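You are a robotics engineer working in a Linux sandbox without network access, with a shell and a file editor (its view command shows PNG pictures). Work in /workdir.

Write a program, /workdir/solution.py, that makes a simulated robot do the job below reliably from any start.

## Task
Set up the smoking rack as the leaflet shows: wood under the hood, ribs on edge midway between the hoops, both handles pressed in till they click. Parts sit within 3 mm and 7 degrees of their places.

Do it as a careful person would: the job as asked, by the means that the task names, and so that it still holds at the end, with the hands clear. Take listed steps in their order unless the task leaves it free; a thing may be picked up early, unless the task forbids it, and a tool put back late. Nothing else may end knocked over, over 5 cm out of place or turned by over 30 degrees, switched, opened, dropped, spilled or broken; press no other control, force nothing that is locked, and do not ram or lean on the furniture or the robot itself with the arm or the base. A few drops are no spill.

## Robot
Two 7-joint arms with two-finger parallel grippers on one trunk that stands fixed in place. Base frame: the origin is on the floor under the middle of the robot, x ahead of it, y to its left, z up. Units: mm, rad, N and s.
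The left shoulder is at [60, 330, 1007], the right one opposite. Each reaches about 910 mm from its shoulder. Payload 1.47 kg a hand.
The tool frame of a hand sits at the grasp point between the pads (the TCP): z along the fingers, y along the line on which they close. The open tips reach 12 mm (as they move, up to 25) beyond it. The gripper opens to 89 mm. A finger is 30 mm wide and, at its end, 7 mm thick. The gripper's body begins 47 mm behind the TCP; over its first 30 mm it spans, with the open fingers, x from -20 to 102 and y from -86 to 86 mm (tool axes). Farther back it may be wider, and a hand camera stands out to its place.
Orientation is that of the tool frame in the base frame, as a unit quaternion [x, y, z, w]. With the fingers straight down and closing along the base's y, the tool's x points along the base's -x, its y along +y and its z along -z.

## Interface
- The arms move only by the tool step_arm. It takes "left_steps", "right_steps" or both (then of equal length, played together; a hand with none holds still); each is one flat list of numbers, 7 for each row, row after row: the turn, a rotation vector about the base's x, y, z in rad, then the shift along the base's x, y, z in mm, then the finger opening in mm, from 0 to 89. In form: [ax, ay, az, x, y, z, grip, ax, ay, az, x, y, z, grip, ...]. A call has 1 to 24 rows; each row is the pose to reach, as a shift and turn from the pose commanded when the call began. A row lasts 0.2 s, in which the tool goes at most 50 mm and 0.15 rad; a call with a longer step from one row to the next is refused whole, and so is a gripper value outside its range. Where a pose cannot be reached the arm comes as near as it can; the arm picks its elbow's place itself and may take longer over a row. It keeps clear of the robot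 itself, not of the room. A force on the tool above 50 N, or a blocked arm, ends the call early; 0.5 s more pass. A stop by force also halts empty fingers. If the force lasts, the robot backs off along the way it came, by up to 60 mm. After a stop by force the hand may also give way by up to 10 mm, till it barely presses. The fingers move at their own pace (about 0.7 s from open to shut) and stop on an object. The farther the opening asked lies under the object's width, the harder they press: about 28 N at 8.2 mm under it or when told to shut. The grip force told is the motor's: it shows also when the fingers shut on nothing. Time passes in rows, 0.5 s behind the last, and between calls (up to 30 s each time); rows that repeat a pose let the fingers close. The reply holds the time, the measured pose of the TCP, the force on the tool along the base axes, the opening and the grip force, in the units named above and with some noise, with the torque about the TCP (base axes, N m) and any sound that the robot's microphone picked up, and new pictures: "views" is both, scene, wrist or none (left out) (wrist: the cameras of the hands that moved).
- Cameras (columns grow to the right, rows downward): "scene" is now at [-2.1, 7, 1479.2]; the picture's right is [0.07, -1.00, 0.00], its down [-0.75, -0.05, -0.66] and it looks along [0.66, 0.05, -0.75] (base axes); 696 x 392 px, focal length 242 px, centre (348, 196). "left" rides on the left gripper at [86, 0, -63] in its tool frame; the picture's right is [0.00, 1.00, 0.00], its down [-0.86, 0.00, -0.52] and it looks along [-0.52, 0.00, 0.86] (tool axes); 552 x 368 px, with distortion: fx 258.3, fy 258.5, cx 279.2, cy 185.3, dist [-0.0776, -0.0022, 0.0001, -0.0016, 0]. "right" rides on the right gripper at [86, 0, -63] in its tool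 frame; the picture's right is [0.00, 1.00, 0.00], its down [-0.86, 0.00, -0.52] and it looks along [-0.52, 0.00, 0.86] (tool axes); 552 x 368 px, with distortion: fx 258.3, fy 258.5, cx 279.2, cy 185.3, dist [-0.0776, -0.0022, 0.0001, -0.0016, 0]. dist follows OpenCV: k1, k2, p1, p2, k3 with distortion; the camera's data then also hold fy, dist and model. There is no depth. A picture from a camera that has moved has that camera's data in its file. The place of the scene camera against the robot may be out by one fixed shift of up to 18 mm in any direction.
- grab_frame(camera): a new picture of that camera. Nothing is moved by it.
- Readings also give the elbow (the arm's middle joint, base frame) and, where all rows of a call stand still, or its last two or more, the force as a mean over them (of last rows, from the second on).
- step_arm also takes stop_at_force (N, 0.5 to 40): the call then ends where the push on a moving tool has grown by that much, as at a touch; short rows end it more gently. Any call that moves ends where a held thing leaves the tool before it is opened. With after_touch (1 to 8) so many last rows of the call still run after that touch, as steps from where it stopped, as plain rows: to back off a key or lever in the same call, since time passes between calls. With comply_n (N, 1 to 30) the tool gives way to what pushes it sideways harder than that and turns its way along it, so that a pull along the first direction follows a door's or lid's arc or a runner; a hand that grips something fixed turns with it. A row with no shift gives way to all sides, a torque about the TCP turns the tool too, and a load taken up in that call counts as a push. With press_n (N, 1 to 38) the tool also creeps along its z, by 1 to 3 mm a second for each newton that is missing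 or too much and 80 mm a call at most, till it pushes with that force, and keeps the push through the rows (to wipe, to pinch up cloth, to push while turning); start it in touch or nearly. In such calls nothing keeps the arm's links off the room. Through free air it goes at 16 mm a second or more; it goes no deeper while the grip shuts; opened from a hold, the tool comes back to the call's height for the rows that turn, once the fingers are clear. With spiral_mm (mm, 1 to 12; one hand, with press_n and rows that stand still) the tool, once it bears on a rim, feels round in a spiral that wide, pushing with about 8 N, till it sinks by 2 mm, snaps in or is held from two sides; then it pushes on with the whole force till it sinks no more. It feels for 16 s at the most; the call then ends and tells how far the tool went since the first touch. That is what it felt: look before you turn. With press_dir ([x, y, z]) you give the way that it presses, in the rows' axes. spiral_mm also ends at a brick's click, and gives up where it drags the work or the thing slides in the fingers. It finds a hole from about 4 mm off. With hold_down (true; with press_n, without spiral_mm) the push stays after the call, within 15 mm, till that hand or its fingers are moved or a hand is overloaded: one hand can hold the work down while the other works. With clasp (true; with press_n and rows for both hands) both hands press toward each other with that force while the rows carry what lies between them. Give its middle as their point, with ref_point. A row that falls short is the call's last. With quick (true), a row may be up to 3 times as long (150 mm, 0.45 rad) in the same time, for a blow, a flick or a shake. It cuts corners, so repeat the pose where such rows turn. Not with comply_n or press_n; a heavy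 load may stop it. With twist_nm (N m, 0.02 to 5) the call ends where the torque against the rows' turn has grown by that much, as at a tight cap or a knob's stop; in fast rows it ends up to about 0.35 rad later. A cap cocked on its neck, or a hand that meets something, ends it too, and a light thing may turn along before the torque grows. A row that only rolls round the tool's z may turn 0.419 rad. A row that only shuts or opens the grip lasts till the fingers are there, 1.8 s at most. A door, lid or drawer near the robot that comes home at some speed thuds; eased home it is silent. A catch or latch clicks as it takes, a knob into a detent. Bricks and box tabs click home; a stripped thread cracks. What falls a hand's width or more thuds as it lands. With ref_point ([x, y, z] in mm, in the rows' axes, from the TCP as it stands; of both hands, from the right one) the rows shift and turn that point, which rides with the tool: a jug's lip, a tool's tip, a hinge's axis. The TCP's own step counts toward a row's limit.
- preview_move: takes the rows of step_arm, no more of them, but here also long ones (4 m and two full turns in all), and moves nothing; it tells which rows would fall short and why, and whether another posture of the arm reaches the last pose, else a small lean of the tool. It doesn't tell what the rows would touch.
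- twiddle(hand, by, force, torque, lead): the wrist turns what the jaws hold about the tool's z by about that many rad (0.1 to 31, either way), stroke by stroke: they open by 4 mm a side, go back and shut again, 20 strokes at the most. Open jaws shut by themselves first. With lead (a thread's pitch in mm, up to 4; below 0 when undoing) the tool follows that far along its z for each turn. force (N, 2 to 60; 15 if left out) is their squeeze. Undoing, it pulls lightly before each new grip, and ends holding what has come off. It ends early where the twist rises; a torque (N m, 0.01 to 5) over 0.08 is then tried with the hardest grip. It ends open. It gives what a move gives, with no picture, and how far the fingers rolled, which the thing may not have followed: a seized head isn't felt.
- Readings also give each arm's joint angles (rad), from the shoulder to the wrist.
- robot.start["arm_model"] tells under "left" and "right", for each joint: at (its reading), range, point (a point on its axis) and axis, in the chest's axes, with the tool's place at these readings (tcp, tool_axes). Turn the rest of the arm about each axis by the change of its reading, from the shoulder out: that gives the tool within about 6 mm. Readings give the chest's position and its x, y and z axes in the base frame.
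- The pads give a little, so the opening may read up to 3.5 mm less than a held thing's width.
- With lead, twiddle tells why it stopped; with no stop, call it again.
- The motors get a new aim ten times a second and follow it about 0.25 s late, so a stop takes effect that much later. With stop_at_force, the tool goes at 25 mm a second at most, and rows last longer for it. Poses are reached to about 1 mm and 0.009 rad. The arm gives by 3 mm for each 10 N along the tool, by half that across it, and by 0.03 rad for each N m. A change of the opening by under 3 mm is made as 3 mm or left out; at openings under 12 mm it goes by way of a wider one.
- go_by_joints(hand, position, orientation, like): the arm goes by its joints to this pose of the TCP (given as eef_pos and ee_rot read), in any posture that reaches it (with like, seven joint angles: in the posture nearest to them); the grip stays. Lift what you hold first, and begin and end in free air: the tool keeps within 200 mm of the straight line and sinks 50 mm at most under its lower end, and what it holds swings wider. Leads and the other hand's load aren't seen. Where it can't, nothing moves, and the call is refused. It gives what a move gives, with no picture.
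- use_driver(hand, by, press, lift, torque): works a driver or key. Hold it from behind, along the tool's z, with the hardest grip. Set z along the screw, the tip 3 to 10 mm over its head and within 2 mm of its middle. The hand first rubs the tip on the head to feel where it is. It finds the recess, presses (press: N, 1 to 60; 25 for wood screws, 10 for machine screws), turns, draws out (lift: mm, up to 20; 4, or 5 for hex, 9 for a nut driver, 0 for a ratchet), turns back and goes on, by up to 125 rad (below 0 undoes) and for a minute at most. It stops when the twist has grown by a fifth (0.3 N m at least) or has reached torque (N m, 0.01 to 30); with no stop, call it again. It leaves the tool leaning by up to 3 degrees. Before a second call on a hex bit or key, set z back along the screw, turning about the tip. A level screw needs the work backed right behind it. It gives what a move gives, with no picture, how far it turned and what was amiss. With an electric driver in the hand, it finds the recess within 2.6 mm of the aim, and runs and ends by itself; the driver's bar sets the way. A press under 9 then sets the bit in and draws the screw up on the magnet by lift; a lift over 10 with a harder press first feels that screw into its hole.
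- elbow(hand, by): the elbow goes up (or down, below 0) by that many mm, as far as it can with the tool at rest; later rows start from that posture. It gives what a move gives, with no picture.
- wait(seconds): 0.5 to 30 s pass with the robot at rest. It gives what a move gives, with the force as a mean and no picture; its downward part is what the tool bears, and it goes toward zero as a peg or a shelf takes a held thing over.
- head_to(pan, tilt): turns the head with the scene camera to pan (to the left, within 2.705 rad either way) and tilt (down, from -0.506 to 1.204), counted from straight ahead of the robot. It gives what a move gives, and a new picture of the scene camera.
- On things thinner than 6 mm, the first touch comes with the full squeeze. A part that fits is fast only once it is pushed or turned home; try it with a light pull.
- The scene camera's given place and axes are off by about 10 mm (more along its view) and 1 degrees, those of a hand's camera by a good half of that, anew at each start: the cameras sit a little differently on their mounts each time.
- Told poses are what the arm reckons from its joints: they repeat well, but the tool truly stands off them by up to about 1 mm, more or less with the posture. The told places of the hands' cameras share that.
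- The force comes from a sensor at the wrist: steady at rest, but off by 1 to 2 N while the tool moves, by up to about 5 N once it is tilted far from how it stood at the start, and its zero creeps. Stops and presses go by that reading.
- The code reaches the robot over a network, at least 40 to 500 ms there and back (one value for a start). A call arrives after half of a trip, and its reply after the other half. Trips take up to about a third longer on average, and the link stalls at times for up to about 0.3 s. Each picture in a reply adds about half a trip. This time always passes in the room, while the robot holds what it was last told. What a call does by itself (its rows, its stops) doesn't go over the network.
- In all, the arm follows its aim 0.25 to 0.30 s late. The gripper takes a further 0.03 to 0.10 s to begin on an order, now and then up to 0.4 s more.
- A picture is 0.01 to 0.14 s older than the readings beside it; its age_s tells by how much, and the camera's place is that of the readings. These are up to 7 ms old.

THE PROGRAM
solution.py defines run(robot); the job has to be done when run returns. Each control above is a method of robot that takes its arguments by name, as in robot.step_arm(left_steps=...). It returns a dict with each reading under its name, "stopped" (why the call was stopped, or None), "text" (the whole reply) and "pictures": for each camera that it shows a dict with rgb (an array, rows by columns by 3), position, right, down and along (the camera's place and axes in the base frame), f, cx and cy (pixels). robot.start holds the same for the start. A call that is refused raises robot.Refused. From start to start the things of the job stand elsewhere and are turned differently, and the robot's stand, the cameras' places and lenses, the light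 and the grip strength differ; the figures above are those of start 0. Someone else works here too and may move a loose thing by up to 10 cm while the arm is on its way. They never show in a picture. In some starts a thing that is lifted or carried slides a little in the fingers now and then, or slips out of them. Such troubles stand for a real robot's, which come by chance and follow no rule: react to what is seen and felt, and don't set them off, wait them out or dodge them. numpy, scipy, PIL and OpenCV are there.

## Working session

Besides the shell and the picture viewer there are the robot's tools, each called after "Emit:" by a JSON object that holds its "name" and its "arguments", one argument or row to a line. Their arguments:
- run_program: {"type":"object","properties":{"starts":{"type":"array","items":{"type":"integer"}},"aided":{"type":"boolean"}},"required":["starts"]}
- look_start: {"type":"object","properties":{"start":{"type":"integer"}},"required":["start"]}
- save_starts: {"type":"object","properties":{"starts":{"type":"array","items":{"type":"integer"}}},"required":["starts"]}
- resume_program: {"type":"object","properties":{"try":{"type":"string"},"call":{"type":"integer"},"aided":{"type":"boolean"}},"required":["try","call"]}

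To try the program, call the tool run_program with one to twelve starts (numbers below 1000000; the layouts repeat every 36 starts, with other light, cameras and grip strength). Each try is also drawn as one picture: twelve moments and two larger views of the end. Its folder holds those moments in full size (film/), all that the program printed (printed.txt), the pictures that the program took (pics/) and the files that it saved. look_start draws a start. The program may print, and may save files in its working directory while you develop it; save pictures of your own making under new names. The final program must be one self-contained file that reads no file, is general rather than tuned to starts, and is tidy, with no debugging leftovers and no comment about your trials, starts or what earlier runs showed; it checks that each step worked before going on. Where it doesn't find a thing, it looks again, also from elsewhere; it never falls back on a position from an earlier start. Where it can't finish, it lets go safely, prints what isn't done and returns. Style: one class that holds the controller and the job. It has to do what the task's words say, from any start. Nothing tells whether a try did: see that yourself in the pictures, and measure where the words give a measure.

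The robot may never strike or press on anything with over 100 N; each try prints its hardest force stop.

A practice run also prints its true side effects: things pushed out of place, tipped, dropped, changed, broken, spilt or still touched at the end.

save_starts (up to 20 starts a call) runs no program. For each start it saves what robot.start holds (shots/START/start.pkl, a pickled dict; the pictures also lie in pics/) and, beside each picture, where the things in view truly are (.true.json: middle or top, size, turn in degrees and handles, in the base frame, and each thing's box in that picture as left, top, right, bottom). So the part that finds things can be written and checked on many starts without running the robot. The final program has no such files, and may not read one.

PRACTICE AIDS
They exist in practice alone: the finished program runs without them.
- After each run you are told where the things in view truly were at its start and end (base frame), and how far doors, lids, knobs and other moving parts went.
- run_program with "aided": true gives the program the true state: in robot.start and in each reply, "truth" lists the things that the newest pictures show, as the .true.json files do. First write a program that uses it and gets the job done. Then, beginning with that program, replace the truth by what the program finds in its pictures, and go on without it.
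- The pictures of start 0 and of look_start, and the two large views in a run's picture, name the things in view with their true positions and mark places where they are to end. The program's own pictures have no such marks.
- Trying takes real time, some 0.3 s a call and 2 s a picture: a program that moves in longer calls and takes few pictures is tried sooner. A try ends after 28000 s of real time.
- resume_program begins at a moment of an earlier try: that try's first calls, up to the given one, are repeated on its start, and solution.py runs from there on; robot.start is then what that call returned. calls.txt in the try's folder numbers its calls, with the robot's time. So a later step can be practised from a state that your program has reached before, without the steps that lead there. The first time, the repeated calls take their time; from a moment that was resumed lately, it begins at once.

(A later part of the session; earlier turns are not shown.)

```bash
cd /workdir && cat src/b_motion.py src/c_plan.py
```

```text
class Setback(Exception):
    """A step didn't go as planned; the job goes on from a fresh look."""


class GiveUp(Exception):
    """The job can't be finished."""


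class SmokingRack:
    """The robot's controller and its job."""

    def __init__(self, robot):
        self.robot = robot
        self.state = dict(robot.start)
        self.grip = {hand: 89.0 for hand in SIDE}
        self.mount = {hand: np.eye(4) for hand in SIDE}
        self.grey = {hand: np.zeros((len(SHADES), 2)) for hand in SIDE}
        self.grasps = {kind: grasps(kind) for kind in KINDS}
        self.pan = self.board = None
        self.parts = [Record(kind=kind, pose=None, last=None, spot=None, placed=False,
                             failures=0, presses=0)
                      for kind, spec in KINDS.items() for _ in spec.places]
        self.supply = {}
        self.random = np.random.default_rng(0)
        self.catches = 0

    # ---- Moving ----

    def call(self, control, **arguments):
        """Uses one of the robot's controls; keeps the readings and counts the catches that hold."""
        reply = getattr(self.robot, control)(**arguments)
        self.state.update(reply)
        heard = str(reply.get("heard"))
        self.catches += heard.count("snap") - heard.count("pop")
        return reply

    def tool(self, hand):
        T = np.eye(4)
        T[:3, :3] = Rotation.from_quat(self.state[hand + "_ee_rot"]).as_matrix()
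        T[:3, 3] = self.state[hand + "_eef_pos"]
        return T

    def opening(self, hand):
        return self.state[hand + "_opening"]

    def force(self, hand):
        return np.array(self.state[hand + "_ft_force"], float)

    def rows(self, hand, steps, **options):
        """Plays rows of (turn, shift); returns why they were stopped, if they were."""
        flat = [float(v) for step in steps for v in (*step, self.grip[hand])]
        return self.call("step_arm", **{hand + "_steps": flat}, **options)["stopped"]

    def shift(self, hand, by, step=10.0, hold=2, **options):
        """Moves the hand's aim in a straight line."""
        count = int(np.clip(np.ceil(np.linalg.norm(by) / step), 1, 21))
        shares = [*np.arange(1, count + 1) / count, *[1] * hold]
        return self.rows(hand, [(0, 0, 0, *np.multiply(by, s)) for s in shares], **options)

    def move(self, hand, goal, step=45.0, hold=0, **options):
        """Moves the tool straight to a pose; returns why it was stopped, if it was."""
        start = self.tool(hand)
        way = goal[:3, 3] - start[:3, 3]
        turn = 20 * max(angle(end, between(end, other, 0.05))
                        for end, other in ((start, goal), (goal, start)))
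        count = int(np.ceil(max(np.linalg.norm(way) / step, turn / 6, 1)))
        steps = [(*np.radians(vector(between(start, goal, share) @ inverse(start))[3:]),
                  *way * share) for share in np.arange(1, min(count, 20) + 1) / count]
        if count <= 20:
            return self.rows(hand, steps + steps[-1:] * hold, **options)
        stopped = self.rows(hand, steps, **options)
        if stopped or self.miss(hand, between(start, goal, 20 / count)) > 40:
            return stopped or "out of reach"
        return self.move(hand, goal, step, hold, **options)

    def miss(self, hand, goal):
        """How far the tool is from a pose, with a degree counted as a millimetre."""
        return np.linalg.norm(vector(inverse(goal) @ self.tool(hand)))

    def settle(self, hand, goal, within=0.35):
        """Brings the tool exactly to a nearby pose in free air."""
        for _ in range(3):
            if self.miss(hand, goal) < within:
                return
            if self.move(hand, goal, step=20, hold=2):
                raise Setback("the hand met something")
        if self.miss(hand, goal) > 2:
            raise Setback("the hand can't reach its aim")

    def tool_at(self, hand, joints):
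        """The tool's pose at these joint angles."""
        arm, T = self.robot.start["arm_model"][hand], pose(self.state["chest position"])
        for axis, point, change in zip(arm["axis"], arm["point"], np.subtract(joints, arm["at"])):
            turn = nudge(np.r_[0, 0, 0, np.degrees(change) * np.array(axis)])
            T = T @ shifted(turn, point - apply(turn, point))
        tool = pose(arm["tcp"])
        tool[:3, :3] = np.array(arm["tool_axes"]).T
        return T @ tool

    def posture(self, hand, goal, near=None):
        """Solves for the joints at a tool pose: elbow up and wrist untwisted, or near these."""
        arm = self.robot.start["arm_model"][hand]
        low, high = np.array(arm["range"]).T
        weights = np.r_[1, 1, 1, 0.5, 0.5, 0.5, [40] * 7]
        if near is None:
            x, y, _ = goal[:3, 3] - self.state["chest position"] - arm["point"][1]
            near = (np.arctan2(y, x) * arm["axis"][0][2], 0.5, 0, 1.7, 0, 1.2, 0)
            weights = (1, 1, 1, 4, 4, 4, 0, 0, 4, 0, 2, 0, 0)
        return least_squares(
            lambda q: np.r_[vector(inverse(goal) @ self.tool_at(hand, q)), q - near] * weights,
            np.clip(near, low, high), bounds=(low, high), max_nfev=40)

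    def swing(self, hand, goal, joints, stray, splits=3):
        """Goes by the joints; in stages if the tool would sag or stray, or the arm refuses."""
        way = np.linspace(self.state[hand + "_joint angles"], joints, 9)
        path = [self.tool_at(hand, q) for q in way]
        sag = min(path[0][2, 3], path[-1][2, 3]) - min(T[2, 3] for T in path)
        bow = np.linalg.norm(vector(inverse(between(path[0], path[-1], 0.5)) @ path[4]))
        if not splits or sag < 10 and bow < stray:
            with contextlib.suppress(self.robot.Refused):
                return self.call("go_by_joints", hand=hand, position=goal[:3, 3].tolist(),
                                 orientation=Rotation.from_matrix(goal[:3, :3]).as_quat().tolist(),
                                 like=joints.tolist())["stopped"]
        if not splits:
            return self.move(hand, goal)
        midway = self.posture(hand, between(self.tool(hand), goal, 0.5), way[4]).x
        return (self.swing(hand, self.tool_at(hand, midway), midway, stray, splits - 1)
                or self.swing(hand, goal, joints, stray, splits - 1))

    def cross(self, hand, goal, level, stray=np.inf):
        """Takes the tool up to a level, across, and down to a pose."""
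        start, end = (shifted(T, max(0, level - T[2, 3]) * UP) for T in (self.tool(hand), goal))
        if stopped := (self.miss(hand, start) > 2 and self.move(hand, start)
                       or self.swing(hand, end, self.posture(hand, end).x, stray)
                       or self.miss(hand, goal) > 2 and self.move(hand, goal, hold=1)):
            raise Setback(f"the arm was stopped on its way: {stopped}")

    def travel(self, hand, goal, hang=25.0):
        """Takes the tool to a pose over all that is near the way; it carries hang mm below it."""
        track = np.linspace(self.tool(hand)[:2, 3], goal[:2, 3], 12)
        tops = [part.pose[2, 3] + half_height(part) for part in self.parts if part.pose is not None
                and np.linalg.norm(track - part.pose[:2, 3], axis=1).min() < 200]
        self.cross(hand, goal, max(tops + [TABLE + 45]) + 25 + hang)

    def ferry(self, move, goal):
        """Carries a part straight to a tool pose, no higher than it takes to clear the things."""
        load = np.vstack([skeleton(move.part.kind, move.held)[0], hand_points(move.grasp.width)])
        way = [between(self.tool(move.hand), goal, share) for share in np.linspace(0, 1, 40)]
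        swept = np.vstack([apply(T, load) - T[2, 3] * UP for T in way])
        solids, level = self.solids() + self.hazards(move.part), TABLE + 300
        while (gap := min(clearance(swept + level * UP, solids), 45)) > 17:
            level -= gap - 15
        self.cross(move.hand, goal, level + 15, stray=9)

    def rest(self, hand):
        """Takes an empty hand out of the other's way."""
        if self.miss(hand, rest_pose(hand)) > 20:
            self.travel(hand, rest_pose(hand))

    def set_grip(self, hand, opening):
        self.grip[hand] = float(np.clip(opening, 0, 89))
        self.shift(hand, (0, 0, 0), hold=3)

    def press(self, hand, force):
        """Pushes straight down with this force, giving way sideways."""
        return self.rows(hand, [(0,) * 6] * 11, press_n=force, press_dir=[0, 0, -1], comply_n=2)

    # ---- Planning: which hand takes which part where, and how ----

    def of_kind(self, kind):
        return [part for part in self.parts if part.kind == kind]

    def part_solids(self, without=None):
        return [solid for part in self.parts if part is not without and part.pose is not None
                for solid in placed_solids(part.pose, KINDS[part.kind].solids)]

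    def solids(self, without=None):
        """All on the table that the hand must not touch, and that may hide a part."""
        return (placed_solids(self.pan, PAN_SOLIDS) + placed_solids(self.board, BOARD_SOLIDS)
                + self.part_solids(without))

    def hazards(self, without):
        """Boxes round the table with its boards, and round wherever a loose part may be by now."""
        anywhere = [((0, 0, TABLE), (2000, 2000, 10), 0)]
        for part in self.parts:
            spec = KINDS[part.kind]
            if part is not without and part.pose is None:
                anywhere.append(((0, 0, TABLE), (2000, 2000, 10 + spec.size[2]), 0))
            elif part is not without and not part.placed and not spec.bar:
                anywhere.append((part.pose[:3, 3], (130, 130, half_height(part)), 0))
        return placed_solids(ORIGIN, anywhere)

    def whim(self, part):
        """A random cost that makes the hand try another way after setbacks with a part."""
        return self.random.uniform(0, np.clip(2 * part.failures, 0, 6))

    def plan(self, part, start, spot, hands=SIDE):
        """The best way for one hand to bring a part from a pose to a spot in the pan, if any."""
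        kind = part.kind
        skews = (0, -10, 10) if kind == "chunk" else (0,)
        starts = [(abs(skew) / 3 + tilt(start @ turn) ** 2 / 300, start @ turn @ pose(yaw=skew))
                  for turn in symmetries(kind) if tilt(start @ turn) < 56 for skew in skews]
        options, ends = [], goals(kind, spot)
        for hand, grasp in itertools.product(hands, self.grasps[kind]):
            picks = [(cost + strain(hand, T @ grasp.tool), T) for cost, T in starts]
            puts = [(strain(hand, self.pan @ T @ grasp.tool), T) for T in ends]
            options += [(grasp.cost + a + b + self.whim(part), hand, grasp, source, goal)
                        for a, source in picks for b, goal in puts if a + b < np.inf]
        solids, choice = self.solids(part), None
        for cost, hand, grasp, source, goal in sorted(options, key=lambda option: option[0]):
            if choice and cost >= choice.cost:
                break
            at_goal = room_to_let_go(kind, self.pan @ goal, grasp, solids)
            if at_goal < 0.5:
                continue
            for spare, extra in ((14, 0), (8, 1.5)):
                at_source = room(source, grasp, spare, solids)
                total = cost + extra + 1.5 * max(0, 4 - at_source) + max(0, 2.5 - at_goal)
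                if at_source > 0 and (choice is None or total < choice.cost):
                    choice = Record(cost=total, part=part, hand=hand, grasp=grasp, source=source,
                                    goal=goal, spare=spare, spot=spot, place=spot, fallen=False)
        return choice

    def plan_relay(self, part, spot):
        """The first of two moves that bring a part to its place by way of a spot in the pan."""
        others = [other.pose for other in self.of_kind(part.kind) if other.pose is not None]
        choice = None
        for wait in KINDS[part.kind].waits:
            waiting = self.pan @ seat(part.kind, wait)
            if wait == spot or any(overlap(part.kind, T, waiting) for T in others):
                continue
            first = self.plan(part, part.pose, wait)
            second = first and self.plan(part, waiting, spot, [OTHER[first.hand]])
            if second and (choice is None or first.cost + second.cost + 8 < choice.cost):
                choice = first
                choice.cost, choice.place = first.cost + second.cost + 8, spot
        return choice

    def plan_rescue(self, part, spot):
        """The best way to pick up a fallen part that the hands then turn upright, if any."""
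        lowest = skeleton(part.kind, part.pose)[1]
        T, floor = (shifted(part.pose, max(0, TABLE - lowest) * UP),
                    np.clip(lowest, TABLE, TABLE + 10))
        options = [(grasp.cost + strain(hand, T @ grasp.tool) + self.whim(part) + 12, hand, grasp)
                   for grasp in odd_grasps(part.kind, T[2, :3]) for hand in SIDE]
        solids, choice = self.solids(part) + placed_solids(T, KINDS[part.kind].solids), None
        for cost, hand, grasp in sorted(options, key=lambda option: option[0]):
            if cost >= (choice.cost if choice else np.inf):
                break
            for spare in (14, 7):
                clear = room(T, grasp, spare, solids, floor)
                total = cost + 1.5 * max(0, 5 - clear)
                if clear > -1 and (choice is None or total < choice.cost):
                    choice = Record(cost=total, part=part, hand=hand, grasp=grasp, source=T,
                                    goal=None, spare=spare, spot=spot, place=spot, fallen=True)
        return choice

    def plan_part(self, part, spot):
        """The best first move of a part on its way to a place, if there is any."""
        moves = [self.plan(part, part.pose, spot)]
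        if not moves[0] or moves[0].cost > 10 and not self.nearly_there(moves[0]):
            moves.append(self.plan_relay(part, spot))
            if tilt(part.pose) > 15 or not any(moves):
                moves.append(self.plan_rescue(part, spot))
        return min(filter(None, moves), key=lambda move: move.cost, default=None)

    def nearly_there(self, move):
        """Whether a move only has to shift its part a little."""
        return not move.fallen and (np.abs(vector(inverse(self.pan @ move.goal) @ move.source))
                                    < (9, 9, 13, 12, 12, 12)).all()

    def free_places(self, kind):
        """The unfilled places for a kind of part, the farthest from the supply first."""
        taken = [part.spot for part in self.of_kind(kind) if part.placed]
        supply = apply(inverse(self.pan), self.supply[kind])
        return sorted((spot for spot in KINDS[kind].places if spot not in taken),
                      key=lambda spot: -abs(spot[1] - 9 * supply[1]) - spot[0] / 9)

    def next_move(self, kind):
        """The next move for this kind of part, if there is any."""
        loose = [part for part in self.of_kind(kind) if not part.placed]
        strays = [part for part in loose if stands_in(self.pan, part.pose)]
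        for spot in self.free_places(kind):
            there = [part for part in loose
                     if overlap(kind, part.pose, self.pan @ seat(kind, spot))]
            for movers in [there] if there else [strays, loose]:
                if moves := list(filter(None, (self.plan_part(part, spot) for part in movers))):
                    return min(moves, key=lambda move: move.cost)
        return None

    def plan_shove(self, part):
        """A way, if any, for shut finger tips to push a part to where a hand can take it."""
        kind, solids, spot = part.kind, self.solids(part), self.free_places(part.kind)[0]
        (core, lowest), own = (skeleton(kind, part.pose),
                               placed_solids(part.pose, KINDS[kind].solids))
        middle = np.r_[part.pose[:2, 3], max(lowest, TABLE) + min(KINDS[kind].size[1] / 3, 8)]
        tight = np.clip(clearance(core, solids), -2, 5) - 1.5

        @functools.cache
        def gain(bearing, far):
            path = np.outer(np.arange(0, far + 1, 5), pose(yaw=bearing)[:3, 0])
            if min(clearance(core + by, solids) for by in path) < tight:
                return np.inf
            with supposing([part], shifted(part.pose, path[-1])):
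                move = 500 < part.pose[0, 3] < 850 and self.plan_part(part, spot)
            return move.cost if move else np.inf

        tools = [tool_pose(yaw=yaw, lean=lean) @ pose(roll=roll) for yaw in range(-90, 91, 18)
                 for lean in (10, 25, 40, 52) for roll in (-25, 0, 25)]
        tools = [shifted(T, middle - finger_length(0) * T[:3, 2] + 12 * abs(T[2, 0]) * UP)
                 for T in tools]
        options = [(strain(hand, T) + far / 15 - 3 * T[:3, 2] @ pose(yaw=bearing)[:3, 0]
                    + self.whim(part), hand, T, bearing, far)
                   for hand in SIDE for T in tools if strain(hand, T) < np.inf
                   for bearing in range(0, 360, 30) for far in (20, 40, 70)]
        for _, hand, T, bearing, far in sorted(options, key=lambda option: option[0]):
            way, points = pose(yaw=bearing)[:3, 0], apply(T, hand_points(0))
            touch = next((d for d in range(-120, 40, 4)
                          if clearance(points + d * way, own) < 1), None)
            if touch is None:
                continue
            start, end = shifted(T, (touch - 8) * way), shifted(T, (touch + far) * way)
            swept = np.vstack([apply(start, hand_points(0) - back * UP) for back in (10, 25, 45)]
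                              + [points + d * way for d in range(touch - 8, touch + far + 5, 5)])
            if (strain(hand, start) + strain(hand, end) < np.inf and clearance(swept, solids) > 2
                    and gain(bearing, far) < np.inf):
                return Record(part=part, hand=hand, start=start, by=(far + 8) * way)
        return None

    def plan_clearing(self, part):
        """A move, if any, that takes up one of the loose parts that keep the hands from a part."""
        others = sorted((other for other in self.parts
                         if other is not part and other.pose is not None and not other.placed),
                        key=lambda other: np.linalg.norm((other.pose - part.pose)[:2, 3]))[:2]
        with supposing(others, None):
            if not self.plan_part(part, self.free_places(part.kind)[0]):
                return None
        moves = (self.plan_part(other, spot) for other in others
                 for spot in KINDS[other.kind].places)
        return next(filter(None, moves), None)

    def can_put(self, move):
        """Whether a part, as it sits in the fingers now, can be brought into its place."""
        hold = Record(tool=inverse(move.held), width=move.grasp.width, beam=ORIGIN)
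        T = shifted(self.pan @ move.goal, move.grasp.gap * UP)
        return (angle(hold.tool, move.grasp.tool) < 22 and room(T, hold, 6, self.solids()) > -4
                and stretch(move.hand, T @ hold.tool) < 645)

    def way_out(self, move, rise):
        """The level shift, this high above where a part lay, that gets it out from under things."""
        points = np.vstack([skeleton(move.part.kind, move.source)[0],
                            apply(move.source @ move.grasp.tool, hand_points(move.grasp.width))])
        solids = self.solids(move.part)

        def cost(by):
            path = rise * UP + np.vstack([np.linspace(0, by, 8), np.linspace(by, by + 80 * UP, 14)])
            return (np.linalg.norm(by) / 15
                    + sum(max(0, 6 - clearance(points + p, solids)) for p in path))

        return min([np.zeros(3)] + [far * pose(yaw=yaw)[:3, 0] for yaw in range(0, 360, 30)
                                    for far in (15, 35, 60)], key=cost)

    def plan_handover(self, move):
        """How the other hand can take over a part: fit for its place if may be, or else anyhow."""
        kind, taker, solids = move.part.kind, OTHER[move.hand], self.solids()
        options = [(grasp.cost + strain(taker, self.pan @ goal @ grasp.tool), grasp, goal, turn)
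                   for goal in goals(kind, move.spot) for turn in symmetries(kind)
                   for grasp in self.grasps[kind]]
        options += [(25 + grasp.cost, grasp, None, ORIGIN)
                    for toward in (*np.eye(3), *-np.eye(3)) for grasp in odd_grasps(kind, toward)]
        for cost, grasp, goal, turn in sorted(options, key=lambda option: option[0]):
            giving = Record(tool=turn @ inverse(move.held), width=move.grasp.width)
            if cost < np.inf and can_meet(kind, giving, grasp, 6) and (
                    goal is None or room_to_let_go(kind, self.pan @ goal, grasp, solids) > 1):
                T = self.meeting({move.hand: giving.tool, taker: grasp.tool})
                if T is not None:
                    return Record(turn=turn, grasp=grasp, goal=goal, pose=T)
        raise Setback("the other hand can't get at it")

    def meeting(self, tools):
        """A pose in the air in which both arms can hold a part with their tools thus on it."""
        across = np.eye(4)
        across[:3, :3] = Rotation.align_vectors(
            [(0, 1, 0)], [unit((tools["right"] - tools["left"])[:3, 2])])[0].as_matrix()
        least, choice = np.inf, None
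        for pitch in range(0, 360, 30):
            T, cost = pose(MEETING, pitch=pitch) @ across, 0.0
            for hand, tool in tools.items():
                goal = T @ tool
                if goal[2, 2] > 0.2 or goal[0, 2] < -0.2 or stretch(hand, goal) > 610:
                    cost = np.inf
                elif cost < least:
                    joints = self.posture(hand, goal)
                    twist = joints.x[[2, 4, 5, 6]] - (0, 0, 0.8, 0)
                    cost += twist @ twist if joints.cost < 40 else np.inf
            if cost < least:
                least, choice = cost, T
        return choice
```

```bash
cd /workdir && cat src/d_see.py src/e_find.py
```

```text
    # ---- Seeing: fitting the things' edges to the hand cameras' pictures ----

    def snap(self, hand):
        """A picture from a hand that stands still."""
        picture = self.call("grab_frame", camera=hand)["pictures"][hand]
        view, other = self.develop(picture, hand, self.tool(hand), self.opening(hand)), OTHER[hand]
        if self.miss(other, rest_pose(other)) > 20:
            view.fingers += arm_solids(self.tool(other), self.opening(other))
        return view

    def develop(self, picture, hand, tool, opening):
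        camera = pose(picture["position"])
        axes = np.c_[picture["right"], picture["down"], picture["along"]]
        camera[:3, :3] = Rotation.from_matrix(axes).as_matrix()
        rgb = cv2.GaussianBlur(np.asarray(picture["rgb"], np.float32) / 255, (0, 0), 0.7)
        lab = cv2.cvtColor(rgb, cv2.COLOR_RGB2Lab)
        grain = 1 + 0.6 * np.median(np.linalg.norm(np.diff(lab, axis=1), axis=2))
        return Record(hand=hand, tool=tool, told=camera, rgb=rgb, lab=lab, grain=grain,
                      field=cv2.GaussianBlur(direction_field(lab, 1.5 * grain), (0, 0), 0.8),
                      fingers=hand_solids(tool, opening), colours={},
                      focal=np.array([picture["f"], picture.get("fy", picture["f"])]),
                      centre=np.array([picture["cx"], picture["cy"]]),
                      dist=picture.get("dist", np.zeros(5)))

    def camera(self, view):
        return view.told @ self.mount[view.hand]

    def balance(self, hand, views):
        """Learns how a camera tints grey things of each shade from views of the pan and table."""
        rgb = np.vstack([view.rgb[::3, ::3].reshape(-1, 3) for view in views])
        tints = chroma(rgb)
        plain = ((tints > -0.15) & (tints < 0.32)).all(1)
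        for i, shade in enumerate(SHADES[1:], 1):
            pick = plain & (np.abs(rgb[:, 1] - shade) < (0.08 if shade < 1 else 0.02))
            if pick.sum() > 100:
                self.grey[hand][i] = np.median(tints[pick], axis=0)
            elif shade < 1:
                self.grey[hand][i] = self.grey[hand][i - 1]

    def colour(self, view, kind):
        """A map from 0 to 1 of how much a picture has a part's colour: wood's, or else red."""
        if not view.colours:
            rg, gb = (chroma(view.rgb)[..., i] - np.interp(view.rgb[..., 1], SHADES, tint)
                      for i, tint in enumerate(self.grey[view.hand].T))
            dark = 1 - view.rgb[..., 1]
            wood = (gb - 0.6 * np.abs(rg) - 0.01 - 0.04 * dark) / (0.05 + 0.12 * dark)
            red = (rg - 0.7 * np.abs(gb) - 0.03) / 0.3
            view.colours = [np.clip(amount, 0, 1).astype(np.float32) for amount in (wood, red)]
        return view.colours[kind != "chunk"]

    def visible(self, view, kind, T, blockers):
        """The edges of a thing at a pose that are in plain view, and their share of all."""
        camera = self.camera(view)
        to_camera = inverse(camera) @ T
        rows = EDGES[kind](inverse(to_camera)[:3, 3])
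        total = len(rows)
        rows = rows[in_picture(view, pixels(view, apply(to_camera, rows[:, :3])))]
        rows = rows[~hidden(apply(T, rows[:, :3]), camera[:3, 3], view.fingers + blockers)]
        return rows, len(rows) / total

    def compare(self, view, kind, T, rows, reach):
        """How each edge moves with a thing, and how far off, clear and aligned it's seen."""
        to_camera = inverse(self.camera(view)) @ T
        points, normals = apply(to_camera, rows[:, :3]), (rows[:, 3:6] @ to_camera[:3, :3].T)[:, :2]
        where = pixels(view, points)
        offset, clear = find_edges(view, self.colour(view, kind), where, unit(normals),
                                   rows[:, 6], reach)
        aligned = (sample(view.field, where[None])[0] * double_angle(normals)).sum(1)
        gain = view.focal[0] / points[:, 2] / np.linalg.norm(normals, axis=1)
        lever = np.radians(np.cross(rows[:, :3], rows[:, 3:6]))
        return np.c_[np.c_[rows[:, 3:6], lever] * gain[:, None], offset, clear, aligned]

    def fit(self, kind, T, views, spread, blockers=(), reaches=(4, 3, 2, 1.5), prior=None,
            pivot=ORIGIN):
        """Moves a thing till its edges lie on those of the pictures.

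        spread tells how far it may shift and turn from prior, at a pivot in its frame. The result
        has the pose, its information matrix, the share of edges found and how much was in view.
        """
        prior, spring = T if prior is None else prior, stiffness(spread, pivot)
        for reach in reaches:
            found, seen = [np.zeros((0, 9))], 0.0
            for view in views:
                rows, share = self.visible(view, kind, T, list(blockers))
                if len(rows):
                    found.append(self.compare(view, kind, T, rows, reach))
                    seen += share
            J, (offset, clear, aligned) = np.vstack(found)[:, :6], np.vstack(found)[:, 6:].T
            step, off_prior = np.zeros(6), vector(inverse(prior) @ T)
            for scale in (reach, reach / 2, reach / 2):
                weight = clear / (1 + ((J @ step - offset) / scale) ** 2) ** 2
                information = J.T @ (J * weight[:, None]) + spring
                step = np.linalg.solve(information, J.T @ (weight * offset) - spring @ off_prior)
            T = T @ nudge(step)
        blur = np.maximum(0.7, 0.45 * np.linalg.norm(J[:, :3], axis=1))
        hits = clear * np.exp(-0.5 * ((J @ step - offset) / blur) ** 2)
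        if kind in HALF_SPAN:
            hits = (hits + aligned) / 2
        return Record(pose=T, information=information, seen=seen,
                      score=hits.sum() / (len(hits) + 5))

    def slide(self, kind, T, views, shifts, blockers=()):
        """How well a thing's edges agree with the pictures at each shift in its own axes."""
        total = np.zeros(len(shifts))
        for view in views:
            rows = self.visible(view, kind, T, list(blockers))[0]
            rows = rows[::1 + len(rows) // 250]
            if len(rows):
                to_camera = inverse(self.camera(view)) @ T
                where = pixels(view, apply(to_camera, rows[:, :3] + shifts[:, None]))
                wanted = double_angle((rows[:, 3:6] @ to_camera[:3, :3].T)[:, :2])
                total += (sample(view.field, where) * wanted).sum((1, 2))
        return total

    def lock(self, kind, T, views, spread, span, turns=((0,),), blockers=(), tries=4, pivot=ORIGIN):
        """Fits a thing that may have shifted by up to span from T, and turned thus, at a pivot."""
        xs, ys, zs = (np.linspace(-reach, reach, 2 * round(reach / step) + 1)
                      for reach, step in zip(span, (1.5, 1.5, 3)))
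        grid, starts = np.array([(x, y, z) for z in zs for x in xs for y in ys]), []
        for angles in turns:
            turn = pivot @ pose((0, 0, 0), *angles) @ inverse(pivot)
            shifts = grid @ pivot[:3, :3].T @ turn[:3, :3]
            scores = self.slide(kind, T @ turn, views, shifts, blockers)
            starts += [(score.max(), T @ turn @ pose(shift[score.argmax()])) for score, shift
                       in zip(np.split(scores, len(zs)), np.split(shifts, len(zs)))]
        starts.sort(key=lambda start: -start[0])
        return best(self.fit(kind, start, views, spread, blockers, (3, 2, 2, 1.5, 1.5), T, pivot)
                    for _, start in starts[:tries])

    def overhead(self, view, image, height, scale, reach=420.0, blockers=()):
        """A picture laid out on a level plane: the map, its open part and its corner's place."""
        camera = self.camera(view)
        corner = camera[:2, 3] - min(reach, 1.25 * (camera[2, 3] - height))
        along = np.arange(0, 2 * (camera[0, 3] - corner[0]), scale)
        points = np.dstack([*np.meshgrid(corner[0] + along, corner[1] + along),
                            np.full((len(along),) * 2, height)])
        where = pixels(view, apply(inverse(camera), points))
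        coarse = points[::2, ::2]
        behind = hidden(coarse.reshape(-1, 3), camera[:3, 3], view.fingers + list(blockers))
        behind = cv2.resize(behind.reshape(coarse.shape[:2]).astype(np.uint8), where.shape[:2])
        valid = in_picture(view, where) & (cv2.dilate(behind, np.ones((3, 3))) == 0)
        return sample(image, where), valid, corner

    def edge_map(self, view, image, height, scale, blur, **options):
        """The edge directions of a picture on a level plane, and the place of the map's corner."""
        image, valid, corner = self.overhead(view, image, height, scale, **options)
        field = direction_field(image, 1.5 * view.grain) * valid[..., None]
        return cv2.GaussianBlur(field, (0, 0), blur), corner

    def clues(self, view, kind):
        """What in a picture points to a part: thin lines to a wire, red to a rib or a sleeve."""
        if kind == "hood":
            return view.lab
        lab = np.round(view.lab + (0, 128, 128)).astype(np.uint8)
        lines = (lab.astype(np.float32) - cv2.medianBlur(lab, 19)) * bool(KINDS[kind].bar)
        return np.dstack([lines, 30 * self.colour(view, kind) * (kind in COLOURED)])

    def scan(self, kind, view, height, level, yaws, count, scale=1.5):
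        """The likeliest poses of an upright thing anywhere in a picture.

        Its edges at that level above its origin are sought on the plane at that height.
        """
        field, corner = self.edge_map(view, view.lab, height, scale, 0.9)
        rows = EDGES[kind](2000 * UP)
        rows = rows[np.abs(rows[:, 2] - level) < 7]
        top, top_yaw = np.full(field.shape[:2], -np.inf), np.zeros(field.shape[:2])
        for yaw in yaws:
            turn = pose(yaw=yaw)[:2, :2].T
            score = correlate(field, rows[:, :2] @ turn / scale, rows[:, 3:5] @ turn)
            top_yaw[score > top] = yaw
            top = np.maximum(top, score)
        peaks = np.argwhere(top == cv2.dilate(top, np.ones((13, 13))))
        peaks = sorted(peaks, key=lambda peak: -top[tuple(peak)])[:count]
        return [pose((*(corner + scale * peak[::-1]), height - level), top_yaw[tuple(peak)])
                for peak in peaks]

    def scan_fallen(self, kind, view, blockers, count=200, scale=2.0):
        """The likeliest poses of a part that lies anyhow beneath a camera."""
        eye = self.camera(view)[:3, 3]
        field, corner = self.edge_map(view, self.clues(view, kind), TABLE, scale / 2, 2.0,
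                                      reach=200, blockers=blockers)
        field, found = field[::2, ::2], []
        for T in tumbles(kind):
            rows = EDGES[kind](apply(inverse(T), eye * UP))
            points = apply(T, rows[:, :3])
            cells = points[:, :2] * (eye[2] - TABLE) / (eye[2] - points[:, 2:]) / scale
            _, score, _, peak = cv2.minMaxLoc(correlate(field, cells, rows[:, 3:6] @ T[:2, :3].T))
            ray = np.r_[corner + scale * np.array(peak), TABLE] - eye
            T[:3, 3] = eye + ray * (T[2, 3] - eye[2]) / ray[2]
            found.append((score, T))
        return [T for _, T in sorted(found, key=lambda item: -item[0])[:count]]

    def calibrate(self, hand, views, pan):
        """Works out where a camera sits on its hand from its views of the pan; gives the pan."""
        for span in ((13, 13, 18), (5, 5, 6)):
            sightings = []
            for view in views:
                fit = self.lock("pan", pan, [view], (9, 9, 15, 1, 1, 3), span, [[-1.5], [0], [1.5]])
                sightings.append(Record(told=view.told, seen=inverse(self.camera(view)) @ fit.pose,
                                        information=fit.information, score=fit.score))
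            clear = [s for s in sightings if s.score > 0.75 * best(sightings).score]
            pan = self.solve_mount(hand, clear, pan)
        return pan

    def solve_mount(self, hand, sightings, pan):
        """Sets the camera's mount so that all sightings give one pan, and returns that pan."""
        arm_error = np.diag(np.square([0.25, 0.25, 0.25, 0.06, 0.06, 0.06]))
        weights = [np.linalg.cholesky(np.linalg.inv(2 * np.linalg.inv(s.information) + arm_error)).T
                   for s in sightings]

        def errors(x):
            T = pan @ nudge(x[6:])
            misses = [weight @ vector(inverse(s.told @ nudge(x[:6]) @ s.seen) @ T)
                      for s, weight in zip(sightings, weights)]
            return np.r_[np.concatenate(misses), x[:6] / (6, 6, 9, 0.7, 0.7, 0.7),
                         (T[2, 3] - TABLE) / 0.5, T[2, :2] / 0.003]

        x = least_squares(errors, np.r_[vector(self.mount[hand]), np.zeros(6)], loss="soft_l1").x
        self.mount[hand] = nudge(x[:6])
        return pan @ nudge(x[6:])

    # ---- Finding the things ----

    def nearest_views(self, kind, T, views, blockers, count=3):
        """The pictures that show most of a thing, and from nearest."""
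        merits = [self.visible(view, kind, T, blockers)[1] ** 2
                  / np.linalg.norm((view.told - T)[:3, 3]) for view in views]
        return [views[i] for i in np.argsort(merits)[::-1][:count] if merits[i] > 0]

    def fill(self, kind, T, views, blockers):
        """How much of a chunk, rib or handle's sleeve has the right colour in the pictures."""
        middle, half, r = KINDS[kind].solids[-1]
        inner = np.array(list(itertools.product((-0.7, 0, 0.7), repeat=3)))
        points, values = apply(T, middle + inner * (np.array(half) + r)), [[0.0]]
        for view in views:
            camera = self.camera(view)
            where = pixels(view, apply(inverse(camera), points))
            shown = (in_picture(view, where)
                     & ~hidden(points, camera[:3, 3], view.fingers + blockers))
            values.append(sample(self.colour(view, kind), where[None])[0, shown])
        return np.concatenate(values).mean()

    def judge(self, kind, fit, views, blockers):
        """Marks whether a fit will do for a part that is expected there, and for one that isn't."""
        fit.fill = self.fill(kind, fit.pose, views, blockers) if kind in COLOURED else 1.0
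        fit.fair = fit.score > SURE[kind] - 0.04 and fit.seen > 0.3 and fit.fill > FILLED
        fit.good = fit.fair and fit.score > SURE[kind] and on_table(fit.pose)
        return fit

    def seats(self, kind):
        """The poses in which a hoop or handle stands in sockets: on the board or in the pan."""
        rise = 10 + KINDS[kind].size[2] / 2
        return ([self.board @ pose((0, y, rise)) for held, y in HOLDERS if held == kind]
                + [self.pan @ seat(kind, spot) for spot in KINDS[kind].places])

    def measure(self, kind, T, views, blockers):
        """The pose of a part near T. It counts as standing square unless it clearly leans."""
        def fitted(start, spread, reaches=(5, 3, 2, 1.5, 1.5)):
            return self.fit(kind, start, views, spread, blockers, reaches)

        if KINDS[kind].bar:
            feet, leans = pose(-KINDS[kind].size[2] / 2 * UP), np.outer(np.arange(-9, 10, 1.5), UP)
            fits = [self.lock(kind, shifted(home, 3 * UP), views, (1, 0.7, 2, 4, 1, 1), (0, 0, 3),
                              leans, blockers, 6, feet)
                    for home in self.seats(kind) if close(kind, home, T, 9, 14)]
            return self.judge(kind, best(fits or [fitted(T, LOOSE)]), views, blockers)
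        if kind == "chunk":
            square = best(fitted(pose(T[:3, 3], yaw), LEVEL, (7, 5, 3, 2, 1.5))
                          for yaw in range(0, 90, 18))
            starts = [T] + [pose(square.pose[:3, 3], heading(square.pose) + yaw, pitch)
                            for yaw in (-15, 15, 75, 105) for pitch in (-25, 25)]
        else:
            square = best(self.lock(kind, pose(T[:3, 3], heading(T)) @ pose((x, 0, 0)), views,
                                    LEVEL, (6, 6, 6), [[-2], [2]], blockers, 2)
                          for x in range(-28, 29, 14))
            starts = [T, square.pose]
        leaning = best(fitted(start, LOOSE) for start in starts)
        leans = (leaning.score > square.score + 0.07
                 and not close(kind, square.pose, leaning.pose, 4, 6))
        fit = leaning if leans else square
        fit.pose = upright(kind, fit.pose)
        return self.judge(kind, fit, views, blockers)

    def blobs(self, kind, view, height, size):
        """The middles of patches of a part's colour, taken to lie at this height."""
        image, valid, corner = self.overhead(view, self.colour(view, kind), height, 2.0)
        mass = cv2.blur(image * valid, (size // 2,) * 2)
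        merit = cv2.GaussianBlur(mass - cv2.blur(image, (3 * size // 2,) * 2), (0, 0), 1.5)
        peaks = np.argwhere((merit == cv2.dilate(merit, np.ones((size // 2,) * 2)))
                            & (merit > 0.25))
        return [pose((*(corner + 2.0 * peak[::-1]), height)) for peak in peaks]

    def hunt(self, kind, views, blockers):
        """Fits of the parts of a kind that the pictures may show standing anywhere."""
        if KINDS[kind].bar:
            return [self.measure(kind, T, self.nearest_views(kind, T, views, blockers), blockers)
                    for T in self.seats(kind)]
        guesses, found = [], []
        for view in views:
            if kind == "chunk":
                guesses += self.blobs(kind, view, TABLE + 22, 26)
            elif kind == "hood" or self.blobs(kind, view, TABLE + 50, 40):
                top = KINDS[kind].size[2]
                guesses += self.scan(kind, view, TABLE + 6 + top, top / 2, range(0, 180, 4),
                                     2 if kind == "hood" else 6)
        for T in guesses:
            if not on_table(T) or any(overlap(kind, T, fit.pose) for fit in found if fit.good):
                continue
            near = self.nearest_views(kind, T, views, blockers)
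            if kind not in COLOURED or self.fill(kind, T, near, blockers) > FILLED:
                found.append(self.measure(kind, T, near, blockers))
        return found

    def hunt_fallen(self, kind, views, blockers):
        """The best fits, at up to three spots, of a part that rests anyhow on anything."""
        def facing(T):
            """Leaves out the pictures that see a wire edge on, when it looks like any line."""
            return [view for view in views if not KINDS[kind].bar
                    or abs(unit((view.told - T)[:3, 3]) @ T[:3, 1]) > 0.25]

        guesses, found = [], []
        for view in views:
            eye = self.camera(view)[:3, 3]
            for T in filter(on_table, self.scan_fallen(kind, view, [b for b in blockers if b[2]])):
                ray = np.outer(np.arange(-15, 16, 3), unit(apply(inverse(T), eye)))
                scores = self.slide(kind, T, facing(T), ray, blockers)
                guesses.append(Record(score=scores.max(), pose=T @ pose(ray[scores.argmax()])))
        while guesses and len(found) < 50:
            T = best(guesses).pose
            guesses = [guess for guess in guesses if not close(kind, T, guess.pose, 8, 15)]
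            near = self.nearest_views(kind, T, facing(T), blockers, 4)
            fit = self.fit(kind, T, near, LOOSE, blockers, (6, 5, 4, 3, 2, 1.5))
            core, lowest = skeleton(kind, fit.pose)
            gap = clearance(core, blockers)
            if gap > -2.5 and lowest > TABLE - 9 and (lowest < TABLE + 20 or gap < 14):
                found.append(self.judge(kind, fit, near, blockers))
        found.sort(key=merit, reverse=True)
        return [fit for rank, fit in enumerate(found) if not any(
            close(kind, fit.pose, better.pose, 60, 180) for better in found[:rank])][:3]

    def hunt_fixture(self, kind, views, level, blockers=()):
        """The best fit of the pan or of the hoops' board anywhere in the pictures."""
        yaws = [yaw + flip for yaw in range(-30, 31, 2) for flip in (0, 180)]
        fits = [self.lock(kind, T, [view], (9, 9, 15, 1, 1, 3), (9, 9, 18), [[-1], [1]],
                          blockers, 2)
                for view in views for T in self.scan(kind, view, TABLE + level, level, yaws, 2)]
        return max(fits, key=lambda fit: fit.score * np.sqrt(fit.seen))
```

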